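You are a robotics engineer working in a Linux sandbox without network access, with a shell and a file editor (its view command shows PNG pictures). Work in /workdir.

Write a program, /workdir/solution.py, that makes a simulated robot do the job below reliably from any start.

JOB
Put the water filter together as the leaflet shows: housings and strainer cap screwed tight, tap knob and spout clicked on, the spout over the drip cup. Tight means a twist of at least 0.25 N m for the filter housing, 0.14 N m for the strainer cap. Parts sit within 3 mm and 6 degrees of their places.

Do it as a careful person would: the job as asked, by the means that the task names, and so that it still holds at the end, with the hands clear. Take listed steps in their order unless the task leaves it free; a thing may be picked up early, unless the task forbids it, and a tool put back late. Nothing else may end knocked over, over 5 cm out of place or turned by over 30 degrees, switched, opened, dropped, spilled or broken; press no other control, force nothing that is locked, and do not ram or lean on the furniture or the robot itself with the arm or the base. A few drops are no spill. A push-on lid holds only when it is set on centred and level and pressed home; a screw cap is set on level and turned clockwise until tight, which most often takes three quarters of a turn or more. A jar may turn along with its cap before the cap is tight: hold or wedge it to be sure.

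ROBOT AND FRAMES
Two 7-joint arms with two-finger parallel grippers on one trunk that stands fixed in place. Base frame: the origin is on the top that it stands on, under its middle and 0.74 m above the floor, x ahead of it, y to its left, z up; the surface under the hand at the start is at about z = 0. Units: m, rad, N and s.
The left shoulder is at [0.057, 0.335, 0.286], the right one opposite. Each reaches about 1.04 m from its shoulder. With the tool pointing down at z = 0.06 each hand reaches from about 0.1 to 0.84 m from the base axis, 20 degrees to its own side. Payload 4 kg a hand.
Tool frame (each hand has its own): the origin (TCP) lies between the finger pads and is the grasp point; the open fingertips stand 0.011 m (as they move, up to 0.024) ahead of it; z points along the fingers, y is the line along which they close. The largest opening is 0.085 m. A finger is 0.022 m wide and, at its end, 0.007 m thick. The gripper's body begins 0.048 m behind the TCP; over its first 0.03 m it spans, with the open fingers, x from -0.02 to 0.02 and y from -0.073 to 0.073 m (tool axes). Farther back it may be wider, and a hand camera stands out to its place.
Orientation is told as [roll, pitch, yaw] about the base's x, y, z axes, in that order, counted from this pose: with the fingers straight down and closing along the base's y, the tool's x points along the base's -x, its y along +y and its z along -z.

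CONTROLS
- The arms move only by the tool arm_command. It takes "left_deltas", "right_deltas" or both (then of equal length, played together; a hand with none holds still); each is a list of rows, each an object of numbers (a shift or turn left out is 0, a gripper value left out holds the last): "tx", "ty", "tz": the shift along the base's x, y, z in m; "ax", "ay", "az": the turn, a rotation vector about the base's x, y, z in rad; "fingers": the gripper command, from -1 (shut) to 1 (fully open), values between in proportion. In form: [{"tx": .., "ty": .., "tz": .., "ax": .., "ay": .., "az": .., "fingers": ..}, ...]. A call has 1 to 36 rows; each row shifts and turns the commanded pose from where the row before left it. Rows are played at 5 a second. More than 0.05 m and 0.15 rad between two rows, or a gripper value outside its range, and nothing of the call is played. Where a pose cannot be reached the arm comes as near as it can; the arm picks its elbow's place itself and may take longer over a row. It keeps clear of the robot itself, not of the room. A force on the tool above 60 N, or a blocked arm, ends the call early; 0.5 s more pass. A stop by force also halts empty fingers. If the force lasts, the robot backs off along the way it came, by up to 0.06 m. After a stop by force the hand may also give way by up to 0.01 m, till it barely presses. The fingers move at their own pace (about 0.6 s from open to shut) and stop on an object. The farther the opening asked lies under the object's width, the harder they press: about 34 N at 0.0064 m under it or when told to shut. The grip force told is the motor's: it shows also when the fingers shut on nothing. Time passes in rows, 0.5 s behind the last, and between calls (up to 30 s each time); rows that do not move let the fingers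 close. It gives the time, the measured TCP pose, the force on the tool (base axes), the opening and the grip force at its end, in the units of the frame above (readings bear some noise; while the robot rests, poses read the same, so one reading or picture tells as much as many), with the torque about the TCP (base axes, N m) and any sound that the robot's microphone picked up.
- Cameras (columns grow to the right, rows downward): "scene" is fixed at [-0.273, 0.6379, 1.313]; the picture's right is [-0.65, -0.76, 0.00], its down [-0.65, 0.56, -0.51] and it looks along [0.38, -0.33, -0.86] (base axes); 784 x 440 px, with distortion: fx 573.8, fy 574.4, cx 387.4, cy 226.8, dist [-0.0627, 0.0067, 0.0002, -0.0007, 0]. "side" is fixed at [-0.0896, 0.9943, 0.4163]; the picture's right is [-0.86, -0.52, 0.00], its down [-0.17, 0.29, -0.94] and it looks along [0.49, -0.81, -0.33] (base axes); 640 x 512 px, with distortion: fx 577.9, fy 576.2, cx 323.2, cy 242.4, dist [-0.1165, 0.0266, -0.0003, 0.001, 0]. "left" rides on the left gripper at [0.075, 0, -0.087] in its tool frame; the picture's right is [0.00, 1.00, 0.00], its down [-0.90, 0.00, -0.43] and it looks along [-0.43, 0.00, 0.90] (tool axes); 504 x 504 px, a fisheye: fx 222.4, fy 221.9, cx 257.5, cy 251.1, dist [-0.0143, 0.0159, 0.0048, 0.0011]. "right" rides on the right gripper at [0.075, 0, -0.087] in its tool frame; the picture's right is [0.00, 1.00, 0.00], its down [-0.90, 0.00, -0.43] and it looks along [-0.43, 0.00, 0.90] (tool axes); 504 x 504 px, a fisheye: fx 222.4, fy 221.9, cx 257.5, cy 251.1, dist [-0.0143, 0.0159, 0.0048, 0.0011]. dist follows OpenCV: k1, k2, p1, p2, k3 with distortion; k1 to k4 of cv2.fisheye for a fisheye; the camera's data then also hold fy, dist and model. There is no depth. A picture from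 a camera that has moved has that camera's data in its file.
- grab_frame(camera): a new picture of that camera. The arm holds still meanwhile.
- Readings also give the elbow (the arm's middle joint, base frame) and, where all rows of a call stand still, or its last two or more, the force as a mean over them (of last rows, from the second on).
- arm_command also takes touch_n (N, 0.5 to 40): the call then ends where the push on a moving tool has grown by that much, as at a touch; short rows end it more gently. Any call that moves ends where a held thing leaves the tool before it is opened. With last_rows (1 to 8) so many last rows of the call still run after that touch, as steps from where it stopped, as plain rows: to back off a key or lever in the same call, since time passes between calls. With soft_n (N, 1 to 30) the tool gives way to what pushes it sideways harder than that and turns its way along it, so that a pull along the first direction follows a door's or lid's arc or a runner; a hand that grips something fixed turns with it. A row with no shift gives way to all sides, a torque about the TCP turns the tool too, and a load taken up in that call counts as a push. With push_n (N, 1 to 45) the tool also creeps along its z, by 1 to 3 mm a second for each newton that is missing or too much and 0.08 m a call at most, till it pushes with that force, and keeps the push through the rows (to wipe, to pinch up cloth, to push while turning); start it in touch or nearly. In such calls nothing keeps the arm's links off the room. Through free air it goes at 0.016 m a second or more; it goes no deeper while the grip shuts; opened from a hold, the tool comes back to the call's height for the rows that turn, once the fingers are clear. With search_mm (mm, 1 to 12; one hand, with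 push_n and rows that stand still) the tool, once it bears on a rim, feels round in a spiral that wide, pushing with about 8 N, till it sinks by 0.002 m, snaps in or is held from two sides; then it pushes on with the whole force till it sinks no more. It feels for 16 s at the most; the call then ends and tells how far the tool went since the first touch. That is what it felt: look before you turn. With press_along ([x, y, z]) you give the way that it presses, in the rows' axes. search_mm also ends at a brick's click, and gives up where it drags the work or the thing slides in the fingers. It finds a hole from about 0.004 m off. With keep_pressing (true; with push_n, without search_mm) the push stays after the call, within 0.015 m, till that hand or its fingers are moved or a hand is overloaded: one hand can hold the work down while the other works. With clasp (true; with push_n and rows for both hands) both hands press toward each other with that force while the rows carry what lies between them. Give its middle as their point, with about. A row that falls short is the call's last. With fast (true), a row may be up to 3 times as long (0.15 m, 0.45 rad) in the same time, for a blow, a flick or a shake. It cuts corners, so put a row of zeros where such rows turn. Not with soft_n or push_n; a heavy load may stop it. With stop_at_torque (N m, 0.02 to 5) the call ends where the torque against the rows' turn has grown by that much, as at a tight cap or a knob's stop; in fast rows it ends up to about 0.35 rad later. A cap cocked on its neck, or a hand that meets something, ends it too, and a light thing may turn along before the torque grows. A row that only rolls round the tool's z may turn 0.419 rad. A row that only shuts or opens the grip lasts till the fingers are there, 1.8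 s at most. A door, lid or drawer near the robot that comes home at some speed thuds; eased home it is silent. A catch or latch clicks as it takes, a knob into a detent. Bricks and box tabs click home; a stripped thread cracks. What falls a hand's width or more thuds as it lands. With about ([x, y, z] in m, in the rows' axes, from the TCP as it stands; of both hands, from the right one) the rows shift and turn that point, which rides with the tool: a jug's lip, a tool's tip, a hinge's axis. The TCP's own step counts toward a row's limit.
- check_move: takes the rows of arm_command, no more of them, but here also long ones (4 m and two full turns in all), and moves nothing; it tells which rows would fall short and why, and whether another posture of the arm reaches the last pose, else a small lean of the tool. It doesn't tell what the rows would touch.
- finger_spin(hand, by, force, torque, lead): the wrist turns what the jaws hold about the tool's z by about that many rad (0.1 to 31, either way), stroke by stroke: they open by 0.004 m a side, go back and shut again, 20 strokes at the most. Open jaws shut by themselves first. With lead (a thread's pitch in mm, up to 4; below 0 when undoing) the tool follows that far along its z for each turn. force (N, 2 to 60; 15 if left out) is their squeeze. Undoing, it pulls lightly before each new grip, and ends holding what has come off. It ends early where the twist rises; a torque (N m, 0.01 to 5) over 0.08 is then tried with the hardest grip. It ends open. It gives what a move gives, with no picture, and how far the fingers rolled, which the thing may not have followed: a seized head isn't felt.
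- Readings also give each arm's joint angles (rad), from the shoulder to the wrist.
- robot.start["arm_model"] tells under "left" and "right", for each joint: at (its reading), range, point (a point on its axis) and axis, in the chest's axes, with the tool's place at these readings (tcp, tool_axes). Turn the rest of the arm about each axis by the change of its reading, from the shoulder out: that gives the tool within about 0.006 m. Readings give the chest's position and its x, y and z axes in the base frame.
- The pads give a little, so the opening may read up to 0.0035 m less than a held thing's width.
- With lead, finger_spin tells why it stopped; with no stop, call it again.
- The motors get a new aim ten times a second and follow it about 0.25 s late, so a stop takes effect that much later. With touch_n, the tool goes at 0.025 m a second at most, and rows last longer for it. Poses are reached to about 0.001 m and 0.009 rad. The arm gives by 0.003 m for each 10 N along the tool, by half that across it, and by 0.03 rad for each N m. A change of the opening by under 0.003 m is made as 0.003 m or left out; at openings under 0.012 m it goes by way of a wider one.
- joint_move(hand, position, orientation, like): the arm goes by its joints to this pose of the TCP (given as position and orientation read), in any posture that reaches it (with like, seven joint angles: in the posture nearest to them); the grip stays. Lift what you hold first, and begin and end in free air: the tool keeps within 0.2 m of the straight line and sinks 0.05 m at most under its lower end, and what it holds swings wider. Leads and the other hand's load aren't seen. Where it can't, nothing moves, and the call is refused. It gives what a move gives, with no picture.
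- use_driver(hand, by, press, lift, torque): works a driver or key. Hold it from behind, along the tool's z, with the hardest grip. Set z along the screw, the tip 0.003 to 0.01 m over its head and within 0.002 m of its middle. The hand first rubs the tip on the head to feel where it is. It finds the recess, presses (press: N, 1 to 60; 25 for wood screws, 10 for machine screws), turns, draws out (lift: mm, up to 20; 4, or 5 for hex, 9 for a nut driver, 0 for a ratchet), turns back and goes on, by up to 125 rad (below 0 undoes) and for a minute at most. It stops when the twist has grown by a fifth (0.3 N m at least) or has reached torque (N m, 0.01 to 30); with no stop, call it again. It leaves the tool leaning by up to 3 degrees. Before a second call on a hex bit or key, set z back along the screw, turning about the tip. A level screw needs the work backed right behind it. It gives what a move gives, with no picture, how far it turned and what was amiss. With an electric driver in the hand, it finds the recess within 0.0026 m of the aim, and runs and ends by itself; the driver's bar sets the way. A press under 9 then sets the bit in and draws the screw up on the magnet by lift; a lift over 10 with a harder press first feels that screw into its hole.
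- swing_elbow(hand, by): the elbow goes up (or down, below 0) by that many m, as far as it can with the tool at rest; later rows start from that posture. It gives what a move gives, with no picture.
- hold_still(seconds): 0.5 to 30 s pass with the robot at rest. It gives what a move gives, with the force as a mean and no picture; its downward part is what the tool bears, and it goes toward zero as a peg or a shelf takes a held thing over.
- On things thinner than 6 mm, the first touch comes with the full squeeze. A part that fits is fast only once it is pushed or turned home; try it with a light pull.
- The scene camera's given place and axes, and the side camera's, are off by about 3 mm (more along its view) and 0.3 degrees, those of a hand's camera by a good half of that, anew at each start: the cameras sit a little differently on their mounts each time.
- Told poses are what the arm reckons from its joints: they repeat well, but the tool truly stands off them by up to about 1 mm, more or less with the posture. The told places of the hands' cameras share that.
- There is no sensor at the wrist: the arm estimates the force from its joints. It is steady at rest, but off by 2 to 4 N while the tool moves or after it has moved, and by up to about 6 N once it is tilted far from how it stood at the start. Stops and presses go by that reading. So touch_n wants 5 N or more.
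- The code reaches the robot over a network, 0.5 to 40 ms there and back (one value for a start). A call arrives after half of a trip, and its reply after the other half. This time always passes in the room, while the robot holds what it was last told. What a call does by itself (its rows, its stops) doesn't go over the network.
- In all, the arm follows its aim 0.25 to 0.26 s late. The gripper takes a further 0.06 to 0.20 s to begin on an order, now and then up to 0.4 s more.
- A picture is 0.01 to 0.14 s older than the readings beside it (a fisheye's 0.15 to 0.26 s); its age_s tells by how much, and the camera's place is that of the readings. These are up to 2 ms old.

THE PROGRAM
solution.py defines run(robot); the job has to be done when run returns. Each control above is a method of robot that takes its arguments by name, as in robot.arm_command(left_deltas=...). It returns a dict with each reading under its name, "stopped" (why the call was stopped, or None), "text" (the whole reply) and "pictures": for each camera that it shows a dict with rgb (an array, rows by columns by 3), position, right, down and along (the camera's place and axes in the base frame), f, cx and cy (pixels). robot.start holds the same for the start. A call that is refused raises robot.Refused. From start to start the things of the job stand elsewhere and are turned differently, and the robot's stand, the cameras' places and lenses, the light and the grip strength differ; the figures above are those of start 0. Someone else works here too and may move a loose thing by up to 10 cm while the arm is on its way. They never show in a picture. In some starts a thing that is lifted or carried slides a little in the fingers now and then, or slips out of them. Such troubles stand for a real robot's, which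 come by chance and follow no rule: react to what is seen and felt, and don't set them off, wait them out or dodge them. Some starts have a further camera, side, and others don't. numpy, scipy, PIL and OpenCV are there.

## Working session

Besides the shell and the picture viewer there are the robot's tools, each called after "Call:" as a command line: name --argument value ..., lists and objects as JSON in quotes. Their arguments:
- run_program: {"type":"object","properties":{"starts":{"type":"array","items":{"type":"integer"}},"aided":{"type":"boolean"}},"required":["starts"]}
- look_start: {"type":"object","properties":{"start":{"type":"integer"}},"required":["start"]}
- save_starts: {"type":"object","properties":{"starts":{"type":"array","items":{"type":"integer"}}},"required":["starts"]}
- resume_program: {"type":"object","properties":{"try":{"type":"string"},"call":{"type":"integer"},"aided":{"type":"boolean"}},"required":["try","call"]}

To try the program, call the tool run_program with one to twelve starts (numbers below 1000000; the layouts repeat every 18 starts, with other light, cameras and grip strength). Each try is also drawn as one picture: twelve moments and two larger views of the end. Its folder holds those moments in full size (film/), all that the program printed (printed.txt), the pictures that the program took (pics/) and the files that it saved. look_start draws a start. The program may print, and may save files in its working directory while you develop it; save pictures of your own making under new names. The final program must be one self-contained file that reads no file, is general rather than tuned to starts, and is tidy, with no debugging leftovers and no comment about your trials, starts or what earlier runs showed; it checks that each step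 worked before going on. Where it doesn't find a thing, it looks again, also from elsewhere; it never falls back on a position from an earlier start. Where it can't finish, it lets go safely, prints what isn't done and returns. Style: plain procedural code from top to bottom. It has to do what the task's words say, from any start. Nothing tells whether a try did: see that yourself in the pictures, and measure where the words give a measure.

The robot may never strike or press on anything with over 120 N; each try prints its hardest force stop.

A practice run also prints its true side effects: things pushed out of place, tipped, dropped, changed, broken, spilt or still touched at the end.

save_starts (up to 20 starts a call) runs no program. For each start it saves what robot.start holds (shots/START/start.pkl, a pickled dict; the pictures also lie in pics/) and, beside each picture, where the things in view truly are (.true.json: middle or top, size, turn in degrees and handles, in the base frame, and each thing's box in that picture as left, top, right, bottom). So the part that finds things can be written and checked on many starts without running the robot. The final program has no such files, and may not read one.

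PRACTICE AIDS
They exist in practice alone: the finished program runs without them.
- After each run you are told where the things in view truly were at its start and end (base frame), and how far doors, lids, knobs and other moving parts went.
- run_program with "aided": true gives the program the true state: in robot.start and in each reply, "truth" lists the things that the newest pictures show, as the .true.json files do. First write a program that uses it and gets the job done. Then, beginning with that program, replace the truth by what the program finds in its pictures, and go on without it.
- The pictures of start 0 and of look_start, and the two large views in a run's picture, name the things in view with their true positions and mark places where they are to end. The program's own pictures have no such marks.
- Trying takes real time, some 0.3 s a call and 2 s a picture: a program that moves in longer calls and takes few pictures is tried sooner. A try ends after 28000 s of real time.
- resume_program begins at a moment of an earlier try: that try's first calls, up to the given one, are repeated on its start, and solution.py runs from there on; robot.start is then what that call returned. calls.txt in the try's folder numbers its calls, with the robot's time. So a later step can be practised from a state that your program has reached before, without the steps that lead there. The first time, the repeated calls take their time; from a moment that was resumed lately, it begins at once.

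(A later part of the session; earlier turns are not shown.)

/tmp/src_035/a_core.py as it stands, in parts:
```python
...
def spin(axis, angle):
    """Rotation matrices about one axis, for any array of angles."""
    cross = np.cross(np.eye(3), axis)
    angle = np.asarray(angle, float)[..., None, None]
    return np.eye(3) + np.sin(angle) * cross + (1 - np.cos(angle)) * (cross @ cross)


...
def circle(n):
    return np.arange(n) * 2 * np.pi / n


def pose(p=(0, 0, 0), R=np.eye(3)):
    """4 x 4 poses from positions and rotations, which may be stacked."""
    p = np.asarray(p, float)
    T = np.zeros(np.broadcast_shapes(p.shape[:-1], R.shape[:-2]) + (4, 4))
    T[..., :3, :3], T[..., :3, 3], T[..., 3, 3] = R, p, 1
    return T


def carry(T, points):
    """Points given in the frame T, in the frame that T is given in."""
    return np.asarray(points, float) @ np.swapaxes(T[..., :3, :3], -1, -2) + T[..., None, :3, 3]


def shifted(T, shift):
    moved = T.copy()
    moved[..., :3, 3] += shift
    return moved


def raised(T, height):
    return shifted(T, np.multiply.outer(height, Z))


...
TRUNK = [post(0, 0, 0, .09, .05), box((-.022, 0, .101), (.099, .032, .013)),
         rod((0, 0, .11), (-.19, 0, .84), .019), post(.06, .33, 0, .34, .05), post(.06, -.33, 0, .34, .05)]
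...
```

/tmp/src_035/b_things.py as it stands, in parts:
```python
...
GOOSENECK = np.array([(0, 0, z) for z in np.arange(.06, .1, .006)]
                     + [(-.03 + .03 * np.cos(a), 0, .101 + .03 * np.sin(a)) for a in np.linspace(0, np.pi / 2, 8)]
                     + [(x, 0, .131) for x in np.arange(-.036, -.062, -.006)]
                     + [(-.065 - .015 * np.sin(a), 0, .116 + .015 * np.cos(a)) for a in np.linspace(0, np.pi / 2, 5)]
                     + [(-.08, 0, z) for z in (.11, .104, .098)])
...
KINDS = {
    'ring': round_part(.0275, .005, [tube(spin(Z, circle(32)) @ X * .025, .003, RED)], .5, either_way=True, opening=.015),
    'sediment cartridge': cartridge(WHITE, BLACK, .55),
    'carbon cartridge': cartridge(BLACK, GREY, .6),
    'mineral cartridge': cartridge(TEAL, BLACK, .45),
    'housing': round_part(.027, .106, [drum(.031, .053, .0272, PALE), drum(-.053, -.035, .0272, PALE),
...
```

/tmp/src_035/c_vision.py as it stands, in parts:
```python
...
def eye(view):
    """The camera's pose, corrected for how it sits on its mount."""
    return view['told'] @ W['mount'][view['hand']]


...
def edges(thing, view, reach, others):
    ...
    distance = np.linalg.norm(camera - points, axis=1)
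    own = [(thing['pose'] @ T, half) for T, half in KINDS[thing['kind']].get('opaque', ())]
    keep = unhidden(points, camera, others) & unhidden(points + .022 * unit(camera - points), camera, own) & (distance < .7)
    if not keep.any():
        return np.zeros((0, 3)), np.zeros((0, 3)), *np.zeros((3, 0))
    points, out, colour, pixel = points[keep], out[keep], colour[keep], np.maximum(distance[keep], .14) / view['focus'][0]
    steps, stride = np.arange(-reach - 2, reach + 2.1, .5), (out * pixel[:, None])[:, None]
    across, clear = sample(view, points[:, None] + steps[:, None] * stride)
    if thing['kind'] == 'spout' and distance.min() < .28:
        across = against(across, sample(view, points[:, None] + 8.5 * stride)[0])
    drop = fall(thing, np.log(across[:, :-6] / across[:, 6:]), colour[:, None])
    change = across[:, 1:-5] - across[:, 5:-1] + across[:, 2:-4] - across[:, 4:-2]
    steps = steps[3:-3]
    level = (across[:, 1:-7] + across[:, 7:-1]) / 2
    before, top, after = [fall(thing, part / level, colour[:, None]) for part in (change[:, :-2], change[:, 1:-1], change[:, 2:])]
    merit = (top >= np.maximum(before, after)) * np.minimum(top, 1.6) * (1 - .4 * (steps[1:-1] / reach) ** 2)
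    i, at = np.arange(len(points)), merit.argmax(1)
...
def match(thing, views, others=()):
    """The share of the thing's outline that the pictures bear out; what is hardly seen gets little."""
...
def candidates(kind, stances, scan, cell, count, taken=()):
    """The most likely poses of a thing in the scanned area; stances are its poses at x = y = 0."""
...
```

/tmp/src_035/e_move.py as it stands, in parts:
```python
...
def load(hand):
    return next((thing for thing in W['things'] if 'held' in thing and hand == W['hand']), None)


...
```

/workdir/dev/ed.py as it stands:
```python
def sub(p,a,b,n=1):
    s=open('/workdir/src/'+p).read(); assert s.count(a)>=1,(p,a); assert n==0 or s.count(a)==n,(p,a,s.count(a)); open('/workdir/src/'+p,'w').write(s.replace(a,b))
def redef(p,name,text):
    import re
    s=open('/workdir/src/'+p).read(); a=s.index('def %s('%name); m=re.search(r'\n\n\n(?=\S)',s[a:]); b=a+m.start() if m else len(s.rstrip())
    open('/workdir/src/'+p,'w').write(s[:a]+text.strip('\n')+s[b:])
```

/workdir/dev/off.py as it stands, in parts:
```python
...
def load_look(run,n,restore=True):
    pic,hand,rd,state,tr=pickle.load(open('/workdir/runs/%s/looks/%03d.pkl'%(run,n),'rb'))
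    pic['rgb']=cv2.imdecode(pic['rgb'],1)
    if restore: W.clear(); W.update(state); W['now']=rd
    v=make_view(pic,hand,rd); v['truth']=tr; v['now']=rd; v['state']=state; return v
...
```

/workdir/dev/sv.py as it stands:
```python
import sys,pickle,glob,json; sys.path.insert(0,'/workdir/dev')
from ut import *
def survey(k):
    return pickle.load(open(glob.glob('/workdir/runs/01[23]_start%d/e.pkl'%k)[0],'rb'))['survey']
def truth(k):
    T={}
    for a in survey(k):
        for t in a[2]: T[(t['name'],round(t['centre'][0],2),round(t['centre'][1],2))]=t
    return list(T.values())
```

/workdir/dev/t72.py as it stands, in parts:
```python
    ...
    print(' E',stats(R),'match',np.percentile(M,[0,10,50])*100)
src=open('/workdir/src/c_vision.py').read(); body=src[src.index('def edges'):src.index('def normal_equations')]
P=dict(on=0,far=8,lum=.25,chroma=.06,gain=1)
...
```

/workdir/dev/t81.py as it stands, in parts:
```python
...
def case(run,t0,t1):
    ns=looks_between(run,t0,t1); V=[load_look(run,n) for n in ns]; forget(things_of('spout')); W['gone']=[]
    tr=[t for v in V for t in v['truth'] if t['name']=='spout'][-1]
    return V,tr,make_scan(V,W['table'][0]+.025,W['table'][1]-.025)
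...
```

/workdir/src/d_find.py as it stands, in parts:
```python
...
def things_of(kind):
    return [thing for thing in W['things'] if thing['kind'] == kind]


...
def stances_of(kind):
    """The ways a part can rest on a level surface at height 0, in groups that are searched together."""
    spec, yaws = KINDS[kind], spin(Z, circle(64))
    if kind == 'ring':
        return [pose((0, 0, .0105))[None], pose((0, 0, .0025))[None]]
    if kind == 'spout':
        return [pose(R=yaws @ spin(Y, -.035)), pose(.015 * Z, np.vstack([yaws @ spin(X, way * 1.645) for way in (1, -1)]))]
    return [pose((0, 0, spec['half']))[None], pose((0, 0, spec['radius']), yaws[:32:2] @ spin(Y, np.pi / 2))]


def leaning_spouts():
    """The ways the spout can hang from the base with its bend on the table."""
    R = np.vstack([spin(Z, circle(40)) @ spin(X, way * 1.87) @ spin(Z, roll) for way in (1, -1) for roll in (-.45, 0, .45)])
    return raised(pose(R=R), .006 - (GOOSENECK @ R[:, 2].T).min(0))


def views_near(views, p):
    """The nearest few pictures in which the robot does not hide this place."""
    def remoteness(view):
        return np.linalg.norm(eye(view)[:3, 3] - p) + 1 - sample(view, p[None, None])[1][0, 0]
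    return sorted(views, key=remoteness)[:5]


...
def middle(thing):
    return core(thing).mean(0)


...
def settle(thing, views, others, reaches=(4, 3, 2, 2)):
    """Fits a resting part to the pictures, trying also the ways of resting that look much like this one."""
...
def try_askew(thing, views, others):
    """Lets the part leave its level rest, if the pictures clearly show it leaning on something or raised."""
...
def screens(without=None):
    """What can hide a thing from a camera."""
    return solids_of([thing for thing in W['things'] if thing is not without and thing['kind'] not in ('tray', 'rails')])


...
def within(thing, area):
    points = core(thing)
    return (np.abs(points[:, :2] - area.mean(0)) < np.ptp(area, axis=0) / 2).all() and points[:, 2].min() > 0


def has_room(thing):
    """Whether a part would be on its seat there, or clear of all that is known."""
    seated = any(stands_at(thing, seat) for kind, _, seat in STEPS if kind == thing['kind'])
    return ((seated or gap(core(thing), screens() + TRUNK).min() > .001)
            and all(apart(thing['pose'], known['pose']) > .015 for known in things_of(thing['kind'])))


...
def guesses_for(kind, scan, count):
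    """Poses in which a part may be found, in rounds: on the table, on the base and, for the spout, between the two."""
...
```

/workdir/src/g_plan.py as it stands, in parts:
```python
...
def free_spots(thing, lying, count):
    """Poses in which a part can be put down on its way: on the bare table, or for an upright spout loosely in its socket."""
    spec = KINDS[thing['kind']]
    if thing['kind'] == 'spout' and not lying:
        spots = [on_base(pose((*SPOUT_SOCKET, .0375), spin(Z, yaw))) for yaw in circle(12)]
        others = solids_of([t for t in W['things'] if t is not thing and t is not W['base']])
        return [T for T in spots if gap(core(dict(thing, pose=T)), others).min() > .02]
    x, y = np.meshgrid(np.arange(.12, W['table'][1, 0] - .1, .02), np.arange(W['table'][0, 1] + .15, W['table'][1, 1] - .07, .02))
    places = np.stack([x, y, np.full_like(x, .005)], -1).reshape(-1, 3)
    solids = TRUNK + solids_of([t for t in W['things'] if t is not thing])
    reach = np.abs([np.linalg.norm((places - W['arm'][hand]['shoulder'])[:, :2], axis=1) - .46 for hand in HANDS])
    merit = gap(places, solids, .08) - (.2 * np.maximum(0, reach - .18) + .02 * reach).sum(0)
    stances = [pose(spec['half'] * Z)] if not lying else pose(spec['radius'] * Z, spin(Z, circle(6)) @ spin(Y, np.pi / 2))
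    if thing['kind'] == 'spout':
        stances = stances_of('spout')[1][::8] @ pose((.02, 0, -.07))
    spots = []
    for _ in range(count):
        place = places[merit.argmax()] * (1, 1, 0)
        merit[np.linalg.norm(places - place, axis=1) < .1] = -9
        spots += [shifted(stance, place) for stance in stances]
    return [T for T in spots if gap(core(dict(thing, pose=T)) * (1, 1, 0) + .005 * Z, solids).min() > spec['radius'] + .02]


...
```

```bash
cd /workdir && cat > dev/t82.py <<'EOF'
# all spout searches after a drop: list of candidates (round, match, distance to the truth)
__name__='x'; import sys; argv=sys.argv; sys.argv=['x']; exec(open('/workdir/dev/t81.py').read()); sys.argv=argv
import re
def surveys(run):
    L=open('/workdir/runs/%s/log.txt'%run).read().split('\n'); out=[]; t0=None
    for l in L:
        if '>survey' in l: t0=float(l.split()[0])
        if '<find_parts' in l and t0 and t0>100 and (not out or out[-1][1]!=t0): out.append((run,t0,float(l.split()[0])))
    return out
CASES=[c for r in ('033','034') for k in range(52,60) for c in surveys('%s_start%d'%(r,k))]
if sys.argv[0].endswith('t82.py'):
  for run,t0,t1 in CASES[int(sys.argv[1])::int(sys.argv[2])]:
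    try: V,tr,scan=case(run,t0,t1)
    except IndexError: print(run,t0,'no truth'); continue
    c=np.array(tr['centre']); oth=screens()+TRUNK; res=[]
    for r,poses in enumerate(guesses_for('spout',scan,10)):
        for k,T in enumerate(poses):
            th=dict(kind='spout',pose=T); vs=views_near(V,middle(th)); settle(th,vs,oth); try_askew(th,vs,oth)
            if within(th,scan['area']) and has_room(th): res.append((th['match'],np.linalg.norm(carry(th['pose'],[(-.037,0,.068)])[0]-c),r,k,th['pose']))
    res.sort(key=lambda x:-x[0]); good=[x for x in res if x[1]<.012]; bad=[x for x in res if x[1]>.04]
    f=lambda x:'m%.2f d%.0f r%d k%d t%.0f'%(x[0],x[1]*1000,x[2],x[3],np.degrees(np.arccos(x[4][2,2])))
    print(run[:3],run[-2:],'%.0f'%t0,len(V),np.round(c*1000),tr['tilt'],'| true',*map(f,good[:1]),'| false',*map(f,bad[:2]),flush=True)
    pickle.dump(res,open('/tmp/res_%s_%d.pkl'%(run,t0),'wb'))
EOF
(OMP_NUM_THREADS=1 python dev/t82.py 0 2 > /tmp/o0 2>&1 &) ; OMP_NUM_THREADS=1 python dev/t82.py 1 2 > /tmp/o1 2>&1; sleep 20; cat /tmp/o0 /tmp/o1 | sort
```

```text
033 52 173 13 [ 289. -275.   47.] 95 | true m0.38 d3 r1 k0 t94 | false m0.29 d212 r1 k1 t95 m0.28 d288 r0 k6 t2
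033 52 236 13 [ 289. -275.   47.] 95 | true m0.41 d3 r1 k1 t97 | false m0.31 d212 r1 k0 t95 m0.29 d80 r0 k8 t2
033 52 324 13 [ 289. -275.   47.] 95 | true m0.45 d4 r1 k1 t95 | false m0.30 d212 r1 k0 t95 m0.27 d351 r0 k5 t2
033 52 490 13 [ 289. -275.   47.] 95 | true m0.44 d3 r1 k0 t95 | false m0.34 d64 r0 k6 t2 m0.32 d212 r1 k1 t95
033 52 630 13 [ 289. -275.   47.] 95 | true m0.39 d4 r1 k0 t96 | false m0.30 d75 r0 k3 t2 m0.28 d295 r0 k6 t2
033 53 166 13 [379. -29.  10.] 94 | true m0.56 d2 r0 k10 t94 | false m0.29 d444 r0 k17 t95 m0.29 d297 r1 k0 t94
033 54 177 13 [ 338. -118.   28.] 90 | true m0.50 d3 r0 k15 t91 | false m0.28 d278 r1 k0 t93 m0.27 d567 r0 k17 t94
033 54 308 13 [ 328. -107.   26.] 85 | true m0.42 d4 r2 k0 t94 | false m0.33 d268 r1 k0 t93 m0.28 d363 r0 k6 t2
033 55 173 13 [ 386. -256.   30.] 90 | true m0.24 d7 r2 k5 t107 | false m0.32 d70 r0 k18 t94 m0.31 d417 r1 k0 t94
033 55 368 18 [ 441. -315.   13.] 93 | true m0.37 d3 r0 k11 t94 | false m0.31 d480 r1 k0 t94 m0.27 d310 r1 k2 t95
033 56 174 13 [ 283. -296.   36.] 121 | true | false m0.30 d92 r0 k19 t94 m0.27 d269 r1 k0 t94
033 57 164 13 [ 369. -413.   13.] 88 | true m0.53 d3 r2 k0 t89 | false m0.33 d172 r1 k1 t94 m0.29 d365 r1 k0 t94
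033 57 457 13 [ 351. -267.  103.] 5 | true m0.28 d12 r1 k1 t0 | false m0.29 d224 r1 k0 t94 m0.25 d514 r0 k21 t2
033 58 171 13 [ 269. -281.   47.] 95 | true m0.41 d3 r1 k0 t95 | false m0.29 d519 r0 k23 t2 m0.29 d334 r0 k20 t2
033 58 298 13 [ 269. -281.   47.] 95 | true m0.47 d2 r1 k0 t94 | false m0.28 d333 r0 k20 t2 m0.27 d89 r0 k7 t2
033 59 169 13 [ 345. -359.   10.] 94 | true m0.42 d4 r0 k10 t94 | false m0.30 d319 r1 k0 t93 m0.26 d614 r0 k21 t2
034 52 176 13 [ 279. -287.   50.] 98 | true | false m0.29 d226 r1 k0 t95 m0.27 d340 r0 k4 t2
034 53 168 13 [379. -54.  11.] 95 | true m0.46 d10 r2 k6 t101 | false m0.29 d275 r1 k0 t94 m0.28 d301 r0 k21 t2
034 53 355 13 [457. 154.  11.] 89 | true | false m0.30 d496 r1 k0 t95 m0.26 d309 r1 k1 t94
034 53 540 13 [432. 341.  10.] 94 | true m0.37 d3 r0 k11 t94 | false m0.32 d658 r1 k0 t94 m0.30 d814 r0 k18 t95
034 54 179 13 [ 343. -120.   29.] 93 | true m0.49 d3 r2 k0 t94 | false m0.29 d280 r1 k0 t93 m0.27 d281 r1 k2 t94
034 55 175 13 [ 385. -256.   30.] 90 | true | false m0.31 d417 r1 k0 t94 m0.29 d73 r0 k16 t94
034 56 178 13 [ 322. -383.   18.] 88 | true m0.61 d5 r2 k7 t92 | false m0.28 d344 r1 k0 t94 m0.25 d635 r0 k21 t2
034 57 168 13 [ 376. -466.   14.] 94 | true m0.49 d2 r0 k10 t94 | false m0.34 d130 r0 k14 t94 m0.29 d418 r1 k0 t94
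034 58 172 13 [ 260. -325.   45.] 127 | true | false m0.28 d562 r0 k23 t2 m0.28 d293 r0 k20 t2
034 58 298 13 [ 260. -325.   45.] 127 | true | false m0.28 d256 r1 k0 t94 m0.28 d292 r0 k22 t2
034 58 500 13 [ 260. -325.   45.] 127 | true | false m0.28 d562 r0 k23 t2 m0.27 d257 r1 k0 t94
034 59 170 13 [ 337. -368.   12.] 85 | true m0.50 d4 r0 k10 t84 | false m0.32 d43 r2 k4 t107 m0.29 d330 r1 k0 t93
034 59 364 13 [ 468. -183.   16.] 96 | true | false m0.29 d169 r1 k0 t93 m0.26 d87 r0 k9 t2
```

```bash
cd /workdir && python - <<'EOF'
s=open('dev/t82.py').read()
s=s.replace("if '>survey' in l: t0=float(l.split()[0])","if '>survey' in l: t0=float(l.split()[0])-(22 if 'view' in l else 0)")
open('dev/t82.py','w').write(s)
EOF
python dev/t81.py 033_start56:152:237 034_start58:150:236 033_start55:151:238 2>&1 | cut -c1-200
```

```text
033_start56:152:237 14 {'name': 'spout', 'centre': [0.283, -0.296, 0.036], 'size': [0.022, 0.097, 0.136], 'yaw': 53.0, 'tilt': 121, 'foot_top_z': [-0.009, 0.081]} [ -95. -820.  720.  475.]
 round 0 rank 18 d 32 m 0.30 -> 0.30 err [ -7.4  15.5 -26. ] True True
 round 0 rank 3 d 37 m 0.20 -> 0.20 err [  4.5 -18.8  30.7] True True
 round 2 rank 0 d 13 m 0.32 -> 0.33 err [ 3.4  3.3 -3. ] True True
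 round 2 rank 9 d 16 m 0.24 -> 0.24 err [  1.1 -16.   -3.1] True True
034_start58:150:236 15 {'name': 'spout', 'centre': [0.26, -0.325, 0.045], 'size': [0.022, 0.097, 0.136], 'yaw': 69.0, 'tilt': 127, 'foot_top_z': [-0.019, 0.109]} [-145. -865.  665.  435.]
033_start55:151:238 15 {'name': 'spout', 'centre': [0.386, -0.256, 0.03], 'size': [0.022, 0.097, 0.136], 'yaw': 131.0, 'tilt': 90, 'foot_top_z': [0.001, 0.059]} [ -90. -615.  705.  680.]
 round 0 rank 11 d 16 m 0.39 -> 0.43 err [ 1.4  2.2 -1. ] True True
 round 2 rank 6 d 5 m 0.33 -> 0.47 err [3.2 1.3 2.4] True True
```

View /workdir/dev/a.png

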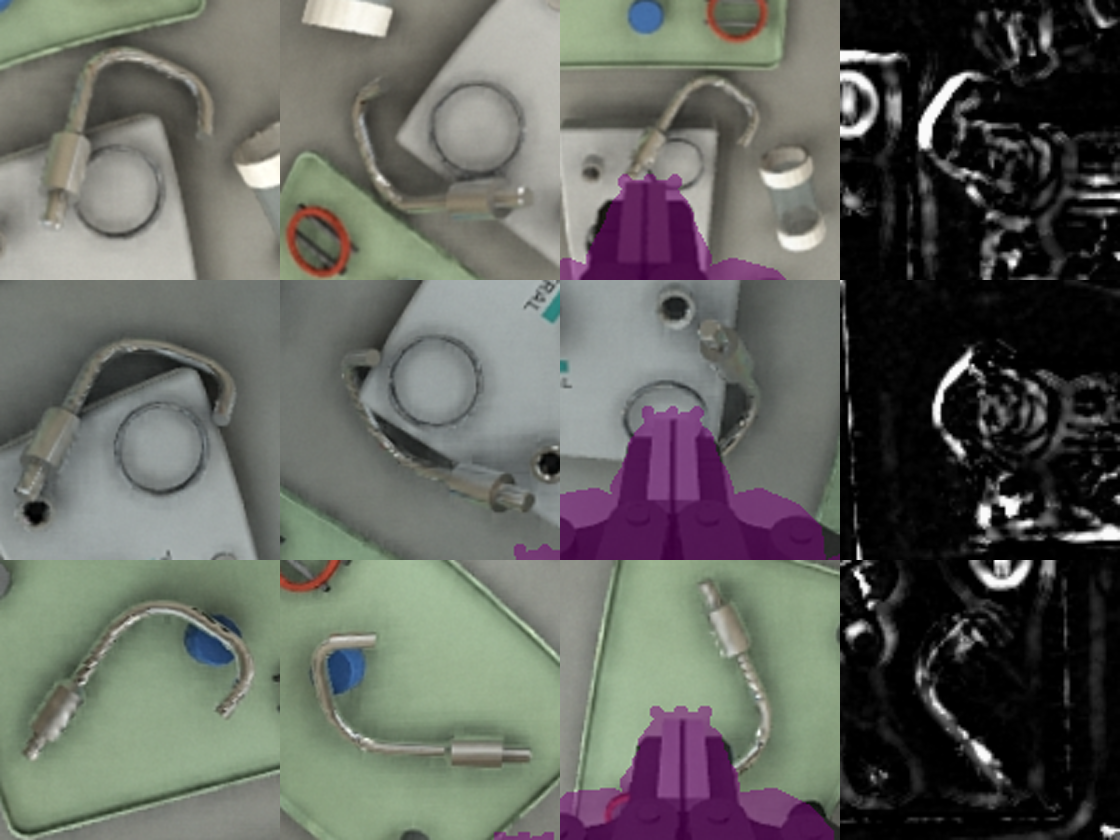

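```bash
cd /workdir && python - <<'EOF'
exec(open('/workdir/dev/ed.py').read())
redef('d_find.py','leaning_spouts','''
def leaning_spouts(tilt):
    """The ways the spout can hang from the base with its bend on the table."""
    R = np.vstack([spin(Z, circle(40)) @ spin(X, way * tilt) @ spin(Z, roll) for way in (1, -1) for roll in (-.45, 0, .45)])
    return raised(pose(R=R), .006 - (GOOSENECK @ R[:, 2].T).min(0))
''')
sub('d_find.py','''    if kind == 'spout':
        yield candidates(kind, leaning_spouts(), scan, .0025, count, solids)''','''    for tilt in (1.87, 2.17) * (kind == 'spout'):
        yield candidates(kind, leaning_spouts(tilt), scan, .0025, count, solids)''')
EOF
(OMP_NUM_THREADS=1 python dev/t82.py 0 2 > /tmp/o0 2>&1 &) ; OMP_NUM_THREADS=1 python dev/t82.py 1 2 > /tmp/o1 2>&1; sleep 25; cat /tmp/o0 /tmp/o1 | sort
```

```text
033 52 151 15 [ 289. -275.   47.] 95 | true m0.34 d2 r1 k0 t94 | false m0.29 d212 r1 k1 t95 m0.26 d419 r0 k2 t2
033 52 236 13 [ 289. -275.   47.] 95 | true m0.41 d3 r1 k1 t97 | false m0.31 d212 r1 k0 t95 m0.29 d80 r0 k8 t2
033 52 324 13 [ 289. -275.   47.] 95 | true m0.45 d4 r1 k1 t95 | false m0.30 d212 r1 k0 t95 m0.27 d351 r0 k5 t2
033 52 490 13 [ 289. -275.   47.] 95 | true m0.44 d3 r1 k0 t95 | false m0.34 d64 r0 k6 t2 m0.32 d212 r1 k1 t95
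033 52 608 16 [ 289. -275.   47.] 95 | true m0.32 d2 r1 k0 t94 | false m0.28 d294 r0 k6 t2 m0.26 d419 r0 k2 t2
033 53 144 15 [379. -29.  10.] 94 | true m0.53 d2 r0 k10 t94 | false m0.29 d444 r0 k18 t95 m0.27 d280 r0 k21 t2
033 54 155 15 [ 338. -118.   28.] 90 | true m0.48 d3 r0 k17 t92 | false m0.27 d567 r0 k16 t94 m0.26 d350 r0 k0 t2
033 54 286 15 [ 328. -107.   26.] 85 | true m0.40 d4 r2 k0 t88 | false m0.33 d268 r1 k0 t93 m0.30 d268 r1 k1 t94
033 55 151 15 [ 386. -256.   30.] 90 | true m0.47 d4 r2 k6 t90 | false m0.31 d417 r1 k0 t94 m0.28 d419 r1 k5 t94
033 55 368 18 [ 441. -315.   13.] 93 | true m0.37 d3 r0 k11 t94 | false m0.31 d480 r1 k0 t94 m0.27 d310 r1 k2 t95
033 56 152 15 [ 283. -296.   36.] 121 | true m0.42 d5 r3 k0 t123 | false m0.27 d270 r1 k0 t94 m0.26 d546 r0 k21 t2
033 57 142 15 [ 369. -413.   13.] 88 | true m0.51 d2 r0 k10 t93 | false m0.31 d41 r3 k2 t112 m0.29 d365 r1 k0 t94
033 57 457 13 [ 351. -267.  103.] 5 | true m0.28 d12 r1 k1 t0 | false m0.29 d224 r1 k0 t94 m0.25 d514 r0 k21 t2
033 58 149 15 [ 269. -281.   47.] 95 | true m0.34 d3 r1 k0 t95 | false m0.29 d519 r0 k23 t2 m0.27 d334 r0 k20 t2
033 58 276 15 [ 269. -281.   47.] 95 | true m0.47 d2 r1 k0 t94 | false m0.28 d333 r0 k20 t2 m0.27 d89 r0 k6 t2
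033 59 147 15 [ 345. -359.   10.] 94 | true m0.40 d4 r0 k10 t95 | false m0.26 d614 r0 k21 t2 m0.25 d319 r1 k1 t94
034 52 154 15 [ 279. -287.   50.] 98 | true m0.39 d5 r1 k3 t97 | false m0.29 d226 r1 k0 t95 m0.28 d207 r2 k5 t110
034 53 146 15 [379. -54.  11.] 95 | true m0.49 d2 r0 k10 t94 | false m0.28 d301 r0 k21 t2 m0.26 d301 r0 k8 t2
034 53 333 15 [457. 154.  11.] 89 | true | false m0.30 d496 r1 k0 t95 m0.25 d669 r3 k4 t125
034 53 518 16 [432. 341.  10.] 94 | true m0.30 d3 r0 k11 t94 | false m0.32 d658 r1 k0 t94 m0.27 d349 r0 k2 t2
034 54 157 15 [ 343. -120.   29.] 93 | true m0.49 d2 r2 k0 t95 | false m0.27 d345 r0 k1 t2 m0.26 d280 r1 k0 t94
034 55 153 15 [ 385. -256.   30.] 90 | true m0.43 d3 r0 k12 t91 | false m0.31 d417 r1 k0 t94 m0.29 d419 r1 k6 t94
034 56 156 15 [ 322. -383.   18.] 88 | true m0.53 d4 r2 k2 t92 | false m0.34 d44 r3 k6 t124 m0.25 d635 r0 k21 t2
034 57 146 15 [ 376. -466.   14.] 94 | true m0.47 d2 r0 k10 t94 | false m0.29 d418 r1 k0 t94 m0.24 d716 r0 k21 t2
034 58 150 15 [ 260. -325.   45.] 127 | true m0.26 d4 r3 k3 t125 | false m0.28 d562 r0 k23 t2 m0.27 d293 r0 k20 t2
034 58 276 15 [ 260. -325.   45.] 127 | true m0.44 d4 r3 k0 t125 | false m0.28 d292 r0 k22 t2 m0.25 d71 r0 k3 t2
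034 58 478 16 [ 260. -325.   45.] 127 | true m0.51 d3 r3 k0 t126 | false m0.28 d562 r0 k23 t2 m0.27 d257 r1 k0 t94
034 59 148 15 [ 337. -368.   12.] 85 | true m0.48 d3 r0 k10 t81 | false m0.31 d333 r1 k0 t91 m0.26 d622 r0 k21 t2
034 59 342 15 [ 468. -183.   16.] 96 | true m0.49 d3 r2 k0 t97 | false m0.27 d169 r1 k0 t94 m0.26 d474 r0 k21 t2
```

```bash
cd /workdir && cat > dev/t83.py <<'EOF'
# true spout candidates: match in close views with and without repainting
__name__='x'; import sys; argv=sys.argv; sys.argv=['x']; exec(open('/workdir/dev/t82.py').read()); sys.argv=argv
_ag=against
for run,t0,t1 in CASES:
    res=pickle.load(open('/tmp/res_%s_%d.pkl'%(run,t0),'rb')); good=[x for x in res if x[1]<.012]
    if not good: continue
    V,tr,scan=case(run,t0,t1); oth=screens()+TRUNK; th=dict(kind='spout',pose=good[0][4]); vs=views_near(V,middle(th))
    close=[v for v in vs if np.linalg.norm(eye(v)[:3,3]-middle(th))<.31]
    if not close: continue
    out=[]
    for ag in (_ag,lambda c,g:c):
        against=ag; t=dict(th,askew=True); settle(t,vs,oth)
        out.append('%.2f ('%t['match']+' '.join('%.2f'%match(t,[v],oth) for v in vs)+')')
    against=_ag
    print(run[:3],run[-2:],'%.0f'%t0,tr['tilt'],*out,' '.join('%.2f'%np.linalg.norm(eye(v)[:3,3]-middle(th)) for v in vs),flush=True)
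EOF
python dev/t83.py
```

```text
033 52 151 95 0.35 (0.28 0.30 0.33 0.34 0.48) 0.44 (0.43 0.48 0.36 0.33 0.48) 0.24 0.26 0.28 0.42 0.43
033 52 608 95 0.32 (0.33 0.29 0.30 0.26 0.37) 0.47 (0.53 0.53 0.43 0.33 0.37) 0.24 0.24 0.25 0.27 0.42
033 53 144 94 0.53 (0.31 0.52 0.60 0.59 0.55) 0.61 (0.62 0.52 0.59 0.59 0.55) 0.28 0.32 0.33 0.41 0.43
033 54 155 90 0.52 (0.48 0.50 0.50 0.43 0.53) 0.51 (0.47 0.47 0.47 0.44 0.56) 0.27 0.28 0.40 0.43 0.45
033 54 286 85 0.46 (0.43 0.40 0.42 0.48 0.47) 0.54 (0.50 0.50 0.57 0.49 0.47) 0.27 0.28 0.28 0.40 0.42
033 55 151 90 0.51 (0.47 0.48 0.45 0.53 0.44) 0.49 (0.50 0.41 0.43 0.50 0.44) 0.27 0.28 0.30 0.44 0.44
033 55 368 93 0.32 (0.41 0.13 0.37 0.41 0.20) 0.45 (0.57 0.17 0.64 0.52 0.20) 0.28 0.29 0.29 0.29 0.30
033 56 152 121 0.45 (0.38 0.39 0.44 0.51 0.42) 0.51 (0.50 0.45 0.47 0.51 0.41) 0.27 0.29 0.32 0.42 0.46
033 57 142 88 0.54 (0.45 0.45 0.58 0.56 0.53) 0.59 (0.51 0.58 0.60 0.52 0.53) 0.28 0.29 0.41 0.46 0.56
033 57 457 5 0.29 (0.20 0.44 0.23 0.33 0.19) 0.35 (0.39 0.43 0.22 0.33 0.19) 0.23 0.37 0.41 0.47 0.50
033 58 149 95 0.35 (0.28 0.34 0.25 0.39 0.47) 0.49 (0.44 0.53 0.44 0.37 0.48) 0.24 0.27 0.29 0.43 0.44
033 59 147 94 0.40 (0.31 0.31 0.48 0.47 0.34) 0.51 (0.52 0.45 0.48 0.46 0.33) 0.29 0.29 0.43 0.49 0.53
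034 52 154 98 0.42 (0.38 0.41 0.41 0.29 0.49) 0.41 (0.37 0.42 0.36 0.31 0.47) 0.24 0.26 0.28 0.42 0.42
034 53 146 95 0.51 (0.27 0.54 0.51 0.58 0.55) 0.60 (0.64 0.54 0.52 0.57 0.53) 0.28 0.31 0.32 0.41 0.44
034 53 518 94 0.31 (0.16 0.40 0.19 0.39 0.27) 0.37 (0.30 0.40 0.34 0.38 0.27) 0.28 0.29 0.29 0.29 0.45
034 54 157 93 0.53 (0.47 0.53 0.48 0.43 0.57) 0.55 (0.53 0.53 0.48 0.42 0.59) 0.28 0.29 0.40 0.44 0.45
034 55 153 90 0.50 (0.49 0.46 0.45 0.49 0.41) 0.49 (0.53 0.40 0.43 0.49 0.41) 0.27 0.28 0.31 0.44 0.44
034 56 156 88 0.57 (0.36 0.58 0.59 0.59 0.62) 0.62 (0.56 0.58 0.58 0.60 0.63) 0.28 0.31 0.33 0.41 0.49
034 57 146 94 0.47 (0.35 0.44 0.48 0.52 0.47) 0.53 (0.47 0.50 0.52 0.52 0.49) 0.27 0.30 0.31 0.40 0.47
034 58 150 127 0.27 (0.22 0.16 0.22 0.41 0.32) 0.38 (0.43 0.28 0.29 0.44 0.31) 0.26 0.28 0.30 0.42 0.48
034 59 148 85 0.52 (0.41 0.49 0.49 0.57 0.49) 0.54 (0.50 0.48 0.51 0.58 0.49) 0.28 0.30 0.32 0.41 0.48
034 59 342 96 0.53 (0.38 0.45 0.59 0.52 0.59) 0.63 (0.62 0.63 0.58 0.51 0.58) 0.29 0.29 0.33 0.43 0.45
```

```bash
cd /workdir && cat > dev/t84.py <<'EOF'
# close looks at the spout before gripping: with and without repainting
__name__='x'; exec(open('/workdir/dev/off.py').read())
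np.set_printoptions(precision=1,suppress=True,linewidth=200); KINDS['ghost']=dict(solids=[])
_ag=against
for run in ['%s_start%d'%(r,k) for r in ('033','034') for k in range(52,60)]:
    n=None
    for l in open('/workdir/runs/%s/log.txt'%run):
        if ' LOOK ' in l: n=int(l.split()[3])
        if '<follow_parts' in l and 'spou@' in l:
            v=load_look(run,n); sp=things_of('spout')[0]; oth=screens(sp); tr=[t for t in v['truth'] if t['name']=='spout']
            if not tr or tr[0]['tilt']<20: continue
            c=np.array(tr[0]['centre']); out=[]
            for ag in (_ag,lambda c,g:c):
                against=ag; s=dict(sp); settle(s,[v],oth,(7,5,3,2,2))
                out.append('m%.2f %s'%(s['match'],(carry(s['pose'],[(-.037,0,.068)])[0]-c)*1000))
            against=_ag
            print(run[:3],run[-2:],n,tr[0]['tilt'],'d%.2f'%np.linalg.norm(eye(v)[:3,3]-middle(sp)),'was',(carry(sp['pose'],[(-.037,0,.068)])[0]-c)*1000,'|',' | '.join(out))
EOF
python dev/t84.py
```

```text
033 52 78 95 d0.19 was [-45.3  41.5  19.6] | m0.23 [-46.5  39.8  19.6] | m0.25 [-45.6  40.6  19.6]
033 53 34 94 d0.23 was [-1.5  0.8 -1.3] | m0.34 [-1.3  1.6 -1.1] | m0.49 [-1.7  1.8 -1.1]
033 53 35 94 d0.15 was [-1.3  1.6 -1.1] | m0.32 [-2.1  1.6 -0.9] | m0.45 [-1.9  1.  -0.9]
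033 53 40 94 d0.28 was [-1.4  0.4  1.1] | m0.30 [1.2 3.7 1.1] | m0.38 [0.7 3.  1.1]
033 53 41 94 d0.17 was [1.2 3.7 1.1] | m0.28 [0.2 2.4 1.5] | m0.39 [1.2 3.1 1.3]
033 54 32 90 d0.28 was [2.4 0.6 2. ] | m0.43 [3.2 0.8 1.8] | m0.54 [ 3.6 -0.1  2.3]
033 54 33 90 d0.21 was [3.2 0.8 1.8] | m0.37 [4.6 1.9 1.2] | m0.59 [3.9 0.4 1.3]
033 55 31 90 d0.28 was [ 1.4  2.4 -1.6] | m0.41 [ 1.4  1.  -1.4] | m0.34 [ 2.   1.3 -1.7]
033 55 32 90 d0.21 was [ 1.4  1.  -1.4] | m0.34 [ 3.1  2.7 -1.4] | m0.35 [ 3.6  4.3 -1.4]
033 55 36 90 d0.27 was [ 3.4  0.2 10.7] | m0.30 [ 0.8 -0.1 10.8] | m0.31 [ 4.8  1.6 10.6]
033 55 37 90 d0.21 was [ 0.8 -0.1 10.8] | m0.28 [-1.3 -0.  10.8] | m0.32 [-2.3  0.3 10.8]
033 55 53 94 d0.29 was [ 3.5  0.4 -1.1] | m0.38 [ 2.7 -0.8 -1. ] | m0.49 [ 3.  -0.6 -1.1]
033 55 54 94 d0.22 was [ 2.7 -0.8 -1. ] | m0.35 [ 2.9 -1.  -1. ] | m0.49 [ 2.8 -0.6 -1.1]
033 55 61 93 d0.27 was [ 2.9 -1.6 -1.6] | m0.46 [ 1.  -0.4 -1.6] | m0.62 [ 1.1 -0.3 -1.7]
033 55 62 93 d0.17 was [ 1.  -0.4 -1.6] | m0.48 [ 1.3 -1.1 -1.8] | m0.58 [ 1.1 -1.  -1.4]
033 55 63 94 d0.20 was [ 3.3 -4.1 -2.8] | m0.37 [ 2.3 -0.8 -2.5] | m0.51 [ 2.1 -1.6 -2.1]
033 55 64 94 d0.13 was [ 2.3 -0.8 -2.5] | m0.33 [ 2.9 -1.3 -0.5] | m0.41 [ 1.  -0.9 -1.5]
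033 55 65 94 d0.27 was [ 2.9 -1.3 -0.5] | m0.46 [ 1.2 -1.2 -0.5] | m0.61 [ 1.4 -1.1 -0.7]
033 55 66 94 d0.18 was [ 1.2 -1.2 -0.5] | m0.45 [ 1.7 -1.1 -0.7] | m0.58 [ 1.7 -1.1 -1. ]
033 55 67 94 d0.20 was [ 1.7 -1.1 -0.7] | m0.38 [ 2.  -1.  -0.5] | m0.47 [-0.2 -1.  -0.5]
033 55 68 94 d0.13 was [ 2.  -1.  -0.5] | m0.38 [ 2.7 -1.1  0.6] | m0.38 [ 1.3 -0.8 -0.6]
033 55 69 94 d0.27 was [ 2.7 -2.1  0.6] | m0.40 [ 1.6 -1.3  0.6] | m0.56 [ 0.9 -0.8  0.4]
033 55 70 94 d0.17 was [ 1.6 -1.3  0.6] | m0.39 [ 1.2 -0.9  0.4] | m0.55 [ 1.1 -1.  -0.1]
033 55 71 94 d0.20 was [ 2.2 -0.9  0.4] | m0.39 [2.1 0.1 0.3] | m0.49 [ 1.3 -0.4  0.3]
033 55 72 94 d0.12 was [2.1 0.1 0.3] | m0.41 [ 3.  -0.5  0.7] | m0.41 [0.7 0.1 0.1]
033 55 73 94 d0.27 was [ 3.  -1.5  0.7] | m0.44 [ 1.9 -0.7  0.6] | m0.57 [ 1.4 -0.1  0.4]
033 55 74 94 d0.17 was [ 1.9 -0.7  0.6] | m0.45 [ 1.5 -0.1  0.4] | m0.56 [ 2.  -0.4 -0. ]
033 55 75 94 d0.20 was [ 2.5 -2.1  0.4] | m0.37 [ 2.1 -0.1  0.1] | m0.50 [ 1.7 -0.6  0.1]
033 55 76 94 d0.12 was [ 2.1 -0.1  0.1] | m0.40 [ 3.  -0.9  0.6] | m0.41 [ 0.3 -0.2  0.1]
033 55 77 94 d0.27 was [ 3.  -0.9  0.6] | m0.44 [ 1.3 -0.2  0.7] | m0.57 [1.8 0.  0.5]
033 55 78 94 d0.17 was [ 1.3 -0.2  0.7] | m0.43 [ 1.5 -0.5  0.6] | m0.55 [ 1.8 -0.4 -0. ]
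033 55 79 94 d0.20 was [ 1.5 -2.5  0.6] | m0.40 [1.3 0.2 0.6] | m0.50 [ 0.5 -0.2  0.5]
033 55 80 94 d0.13 was [1.3 0.2 0.6] | m0.39 [ 2.5 -0.5  1.2] | m0.44 [-0.1  0.4  0.2]
033 57 31 88 d0.25 was [ 0.5 -0.3  0.4] | m0.43 [ 1.7 -1.   0.3] | m0.53 [ 1.1 -2.   0.2]
033 57 32 88 d0.16 was [ 1.7 -1.   0.3] | m0.42 [ 0.8 -0.6  0.4] | m0.51 [ 0.9 -1.3  0.3]
033 57 37 94 d0.21 was [-1.  -1.   1.1] | m0.30 [ 0.3 -1.5  1.2] | m0.42 [-0.7 -1.4  0.8]
033 57 38 94 d0.13 was [ 0.3 -1.5  1.2] | m0.31 [-0.3 -0.4  1.7] | m0.35 [-0.2 -2.4 -0.1]
033 58 32 95 d0.19 was [-47.6 516.3  23.4] | m0.18 [-43.5 516.   23.4] | m0.31 [-48.2 514.5  23.4]
034 52 35 98 d0.23 was [ 3.8 -0.6  3. ] | m0.27 [ 2.6 -1.8  3. ] | m0.39 [ 1.3 -1.6  2.9]
034 52 36 98 d0.16 was [ 2.6 -1.8  3. ] | m0.38 [ 1.  -1.2  2.6] | m0.35 [-0.2 -0.8  2.8]
034 52 37 98 d0.16 was [ 1.  -1.2  2.6] | m0.40 [ 0.7 -0.6  3.7] | m0.43 [-0.7 -0.5  3.5]
034 52 38 98 d0.24 was [ 0.7 -0.6  3.7] | m0.35 [ 4.4 -2.2  3.8] | m0.42 [ 0.4 -0.7  4. ]
034 52 39 98 d0.17 was [ 4.4 -2.2  3.8] | m0.34 [ 3.  -2.   3.8] | m0.34 [ 5.  -3.8  4.4]
034 52 49 113 d0.24 was [-1.5 -2.   4.5] | m0.34 [-2.7 -1.7  4.4] | m0.40 [-2.9 -1.4  4.7]
034 52 50 113 d0.18 was [-2.7 -1.7  4.4] | m0.31 [-2.1 -3.1  4. ] | m0.38 [-1.6 -2.9  3.8]
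034 52 55 94 d0.22 was [3.  0.  5.1] | m0.31 [0.4 0.9 5.1] | m0.37 [0.3 0.7 5.9]
034 52 56 94 d0.16 was [0.4 0.9 5.1] | m0.36 [-0.4  0.2  5.1] | m0.44 [-0.  -0.2  3.6]
034 53 31 95 d0.28 was [-1.8  1.1 -0. ] | m0.47 [-2.1  1.4  0.2] | m0.47 [-2.1  1.4  0.2]
034 53 32 95 d0.18 was [-2.1  1.4  0.2] | m0.34 [-0.9 -0.1  0.3] | m0.45 [-2.9  2.5 -0.7]
034 53 36 95 d0.26 was [-0.9 -0.1  0.3] | m0.26 [-1.8  1.1  0.3] | m0.54 [-1.9  1.2  0.4]
034 53 37 95 d0.18 was [-1.8  1.1  0.3] | m0.33 [-1.7  1.1  0.5] | m0.51 [-2.2  1.3  0.7]
034 53 53 89 d0.25 was [0.  2.7 3.6] | m0.31 [0.3 1.4 3.4] | m0.45 [-0.4  2.   2.9]
034 53 54 89 d0.16 was [0.3 1.4 3.4] | m0.31 [-0.1  1.8  3.1] | m0.43 [-0.4  1.8  3.3]
034 53 59 94 d0.27 was [-1.4  2.4  5.1] | m0.20 [1.  2.2 5.2] | m0.29 [-0.4  4.6  5.1]
034 54 35 93 d0.26 was [ 2.1 -0.1  0.9] | m0.48 [2. 1. 1.] | m0.48 [2.  0.5 1. ]
034 54 36 93 d0.19 was [2. 1. 1.] | m0.45 [1.8 0.6 1.3] | m0.52 [1.  0.4 1.4]
034 54 41 94 d0.27 was [-1.4  4.4  5.1] | m0.29 [0.3 1.2 5.1] | m0.35 [-1.3  1.6  5.2]
034 54 42 94 d0.18 was [0.3 1.2 5.1] | m0.33 [1.  0.4 5. ] | m0.47 [ 0.9 -0.3  4.8]
034 55 34 90 d0.25 was [ 2.   2.5 -0.5] | m0.45 [-0.3  3.  -0.7] | m0.35 [ 0.8  3.8 -0.4]
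034 55 35 90 d0.16 was [-0.3  3.  -0.7] | m0.43 [-0.3  2.3 -1.1] | m0.40 [-0.8  2.4 -0.6]
034 56 35 88 d0.24 was [ 3.3 -1.  -2. ] | m0.38 [ 2.1 -2.1 -2. ] | m0.58 [ 2.8 -0.4 -2. ]
034 56 36 88 d0.17 was [ 2.1 -2.1 -2. ] | m0.25 [ 1.6 -2.  -1.8] | m0.62 [ 2.6  1.2 -1.7]
034 56 41 94 d0.20 was [-2.4 -0.4  5.1] | m0.24 [-1.3 -1.5  5.1] | m0.32 [-1.8 -1.1  5.3]
034 56 42 94 d0.12 was [-1.3 -1.5  5.1] | m0.29 [ 0.5 -1.7  4.3] | m0.35 [ 0.5 -1.7  4.6]
034 57 31 94 d0.20 was [1.  1.4 0.8] | m0.42 [0.8 2.2 0.2] | m0.52 [-0.4 -0.   0.6]
034 57 32 94 d0.13 was [0.8 2.2 0.2] | m0.44 [0.8 2.1 0.3] | m0.52 [0.  0.9 0.1]
034 58 32 127 d0.19 was [-38.9 559.9  25.4] | m0.17 [-35.9 559.8  25.5] | m0.32 [-39.9 558.3  25.5]
034 58 58 127 d0.19 was [  73.3 -282.5   25.5] | m0.24 [  77.4 -280.3   25.5] | m0.34 [  74.  -279.9   25.5]
034 58 84 127 d0.16 was [ 59.9 250.4   0.8] | m0.14 [ 58.4 246.5   1. ] | m0.15 [ 58.  253.9   1.1]
034 59 31 85 d0.27 was [ 2.8  1.1 -0.3] | m0.43 [ 3.1 -0.5  0. ] | m0.51 [ 3.4 -0.4 -0.2]
034 59 32 85 d0.19 was [ 3.1 -0.5  0. ] | m0.43 [ 3.8  1.3 -0.2] | m0.55 [ 4.4  0.3 -0.9]
034 59 37 96 d0.17 was [-47.2 -67.1  86.2] | m0.17 [-48.5 -68.2  86.2] | m0.21 [-49.3 -68.5  86.2]
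```

```bash
cd /workdir && python - <<'EOF'
exec(open('/workdir/dev/ed.py').read())
sub('c_vision.py',"if thing['kind'] == 'spout' and distance.min() < .28:","if thing['kind'] == 'spout' and thing['pose'][2, 2] > .7 and distance.min() < .28:")
sub('g_plan.py',"""        stances = stances_of('spout')[1][::8] @ pose((.02, 0, -.07))
""","""        stances = [shifted(T, T[:3, :3] @ (.02, 0, -.07) * (1, 1, 0)) for T in stances_of('spout')[1][::8]]
""")
EOF
(OMP_NUM_THREADS=1 python dev/t82.py 0 2 > /tmp/o0 2>&1 &) ; OMP_NUM_THREADS=1 python dev/t82.py 1 2 > /tmp/o1 2>&1; sleep 25; cat /tmp/o0 /tmp/o1 | sort
```

```text
033 52 151 15 [ 289. -275.   47.] 95 | true m0.40 d3 r1 k0 t94 | false m0.29 d212 r1 k1 t95 m0.26 d419 r0 k2 t2
033 52 236 13 [ 289. -275.   47.] 95 | true m0.41 d3 r1 k1 t97 | false m0.31 d212 r1 k0 t95 m0.29 d80 r0 k8 t2
033 52 324 13 [ 289. -275.   47.] 95 | true m0.45 d4 r1 k1 t95 | false m0.30 d212 r1 k0 t95 m0.27 d351 r0 k5 t2
033 52 490 13 [ 289. -275.   47.] 95 | true m0.44 d3 r1 k0 t95 | false m0.34 d64 r0 k6 t2 m0.32 d212 r1 k1 t95
033 52 608 16 [ 289. -275.   47.] 95 | true m0.43 d4 r1 k0 t99 | false m0.29 d209 r1 k1 t95 m0.28 d294 r0 k6 t2
033 53 144 15 [379. -29.  10.] 94 | true m0.61 d2 r0 k10 t94 | false m0.29 d444 r0 k18 t95 m0.27 d280 r0 k21 t2
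033 54 155 15 [ 338. -118.   28.] 90 | true m0.48 d7 r2 k0 t98 | false m0.29 d278 r1 k0 t94 m0.28 d277 r1 k1 t95
033 54 286 15 [ 328. -107.   26.] 85 | true m0.48 d6 r2 k0 t106 | false m0.33 d268 r1 k0 t93 m0.30 d268 r1 k1 t94
033 55 151 15 [ 386. -256.   30.] 90 | true m0.44 d5 r2 k6 t92 | false m0.31 d417 r1 k0 t94 m0.28 d419 r1 k5 t94
033 55 368 18 [ 441. -315.   13.] 93 | true m0.43 d3 r0 k11 t95 | false m0.31 d480 r1 k0 t94 m0.28 d278 r1 k3 t94
033 56 152 15 [ 283. -296.   36.] 121 | true m0.47 d5 r3 k0 t123 | false m0.26 d546 r0 k21 t2 m0.22 d289 r0 k8 t2
033 57 142 15 [ 369. -413.   13.] 88 | true m0.57 d2 r0 k10 t94 | false m0.37 d47 r3 k6 t124 m0.34 d44 r3 k8 t124
033 57 457 13 [ 351. -267.  103.] 5 | true m0.28 d12 r1 k1 t0 | false m0.29 d224 r1 k0 t94 m0.25 d514 r0 k21 t2
033 58 149 15 [ 269. -281.   47.] 95 | true m0.48 d3 r1 k0 t94 | false m0.29 d519 r0 k23 t2 m0.27 d334 r0 k20 t2
033 58 276 15 [ 269. -281.   47.] 95 | true m0.47 d2 r1 k0 t94 | false m0.28 d333 r0 k20 t2 m0.27 d89 r0 k6 t2
033 59 147 15 [ 345. -359.   10.] 94 | true m0.50 d4 r0 k10 t94 | false m0.26 d614 r0 k21 t2 m0.25 d319 r1 k1 t94
034 52 154 15 [ 279. -287.   50.] 98 | true m0.33 d7 r1 k3 t94 | false m0.29 d226 r1 k0 t95 m0.28 d207 r2 k5 t107
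034 53 146 15 [379. -54.  11.] 95 | true m0.58 d2 r0 k10 t94 | false m0.28 d274 r1 k0 t94 m0.28 d301 r0 k21 t2
034 53 333 15 [457. 154.  11.] 89 | true | false m0.30 d496 r1 k0 t95 m0.27 d78 r0 k15 t95
034 53 518 16 [432. 341.  10.] 94 | true m0.37 d4 r0 k11 t94 | false m0.32 d658 r1 k0 t94 m0.27 d349 r0 k2 t2
034 54 157 15 [ 343. -120.   29.] 93 | true m0.50 d3 r2 k0 t94 | false m0.29 d279 r1 k1 t94 m0.29 d278 r1 k0 t95
034 55 153 15 [ 385. -256.   30.] 90 | true m0.40 d5 r0 k12 t90 | false m0.31 d417 r1 k0 t94 m0.29 d419 r1 k6 t94
034 56 156 15 [ 322. -383.   18.] 88 | true m0.59 d4 r0 k10 t87 | false m0.39 d43 r3 k6 t124 m0.25 d635 r0 k21 t2
034 57 146 15 [ 376. -466.   14.] 94 | true m0.51 d1 r0 k10 t93 | false m0.31 d40 r3 k8 t124 m0.29 d418 r1 k0 t94
034 58 150 15 [ 260. -325.   45.] 127 | true m0.36 d4 r3 k3 t125 | false m0.28 d562 r0 k23 t2 m0.27 d293 r0 k20 t2
034 58 276 15 [ 260. -325.   45.] 127 | true m0.44 d4 r3 k0 t125 | false m0.28 d292 r0 k22 t2 m0.25 d71 r0 k3 t2
034 58 478 16 [ 260. -325.   45.] 127 | true m0.51 d3 r3 k0 t126 | false m0.28 d562 r0 k23 t2 m0.27 d257 r1 k0 t94
034 59 148 15 [ 337. -368.   12.] 85 | true m0.50 d3 r0 k10 t81 | false m0.33 d49 r3 k7 t125 m0.31 d333 r1 k0 t91
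034 59 342 15 [ 468. -183.   16.] 96 | true m0.44 d5 r0 k12 t99 | false m0.30 d47 r3 k3 t125 m0.26 d474 r0 k21 t2
```

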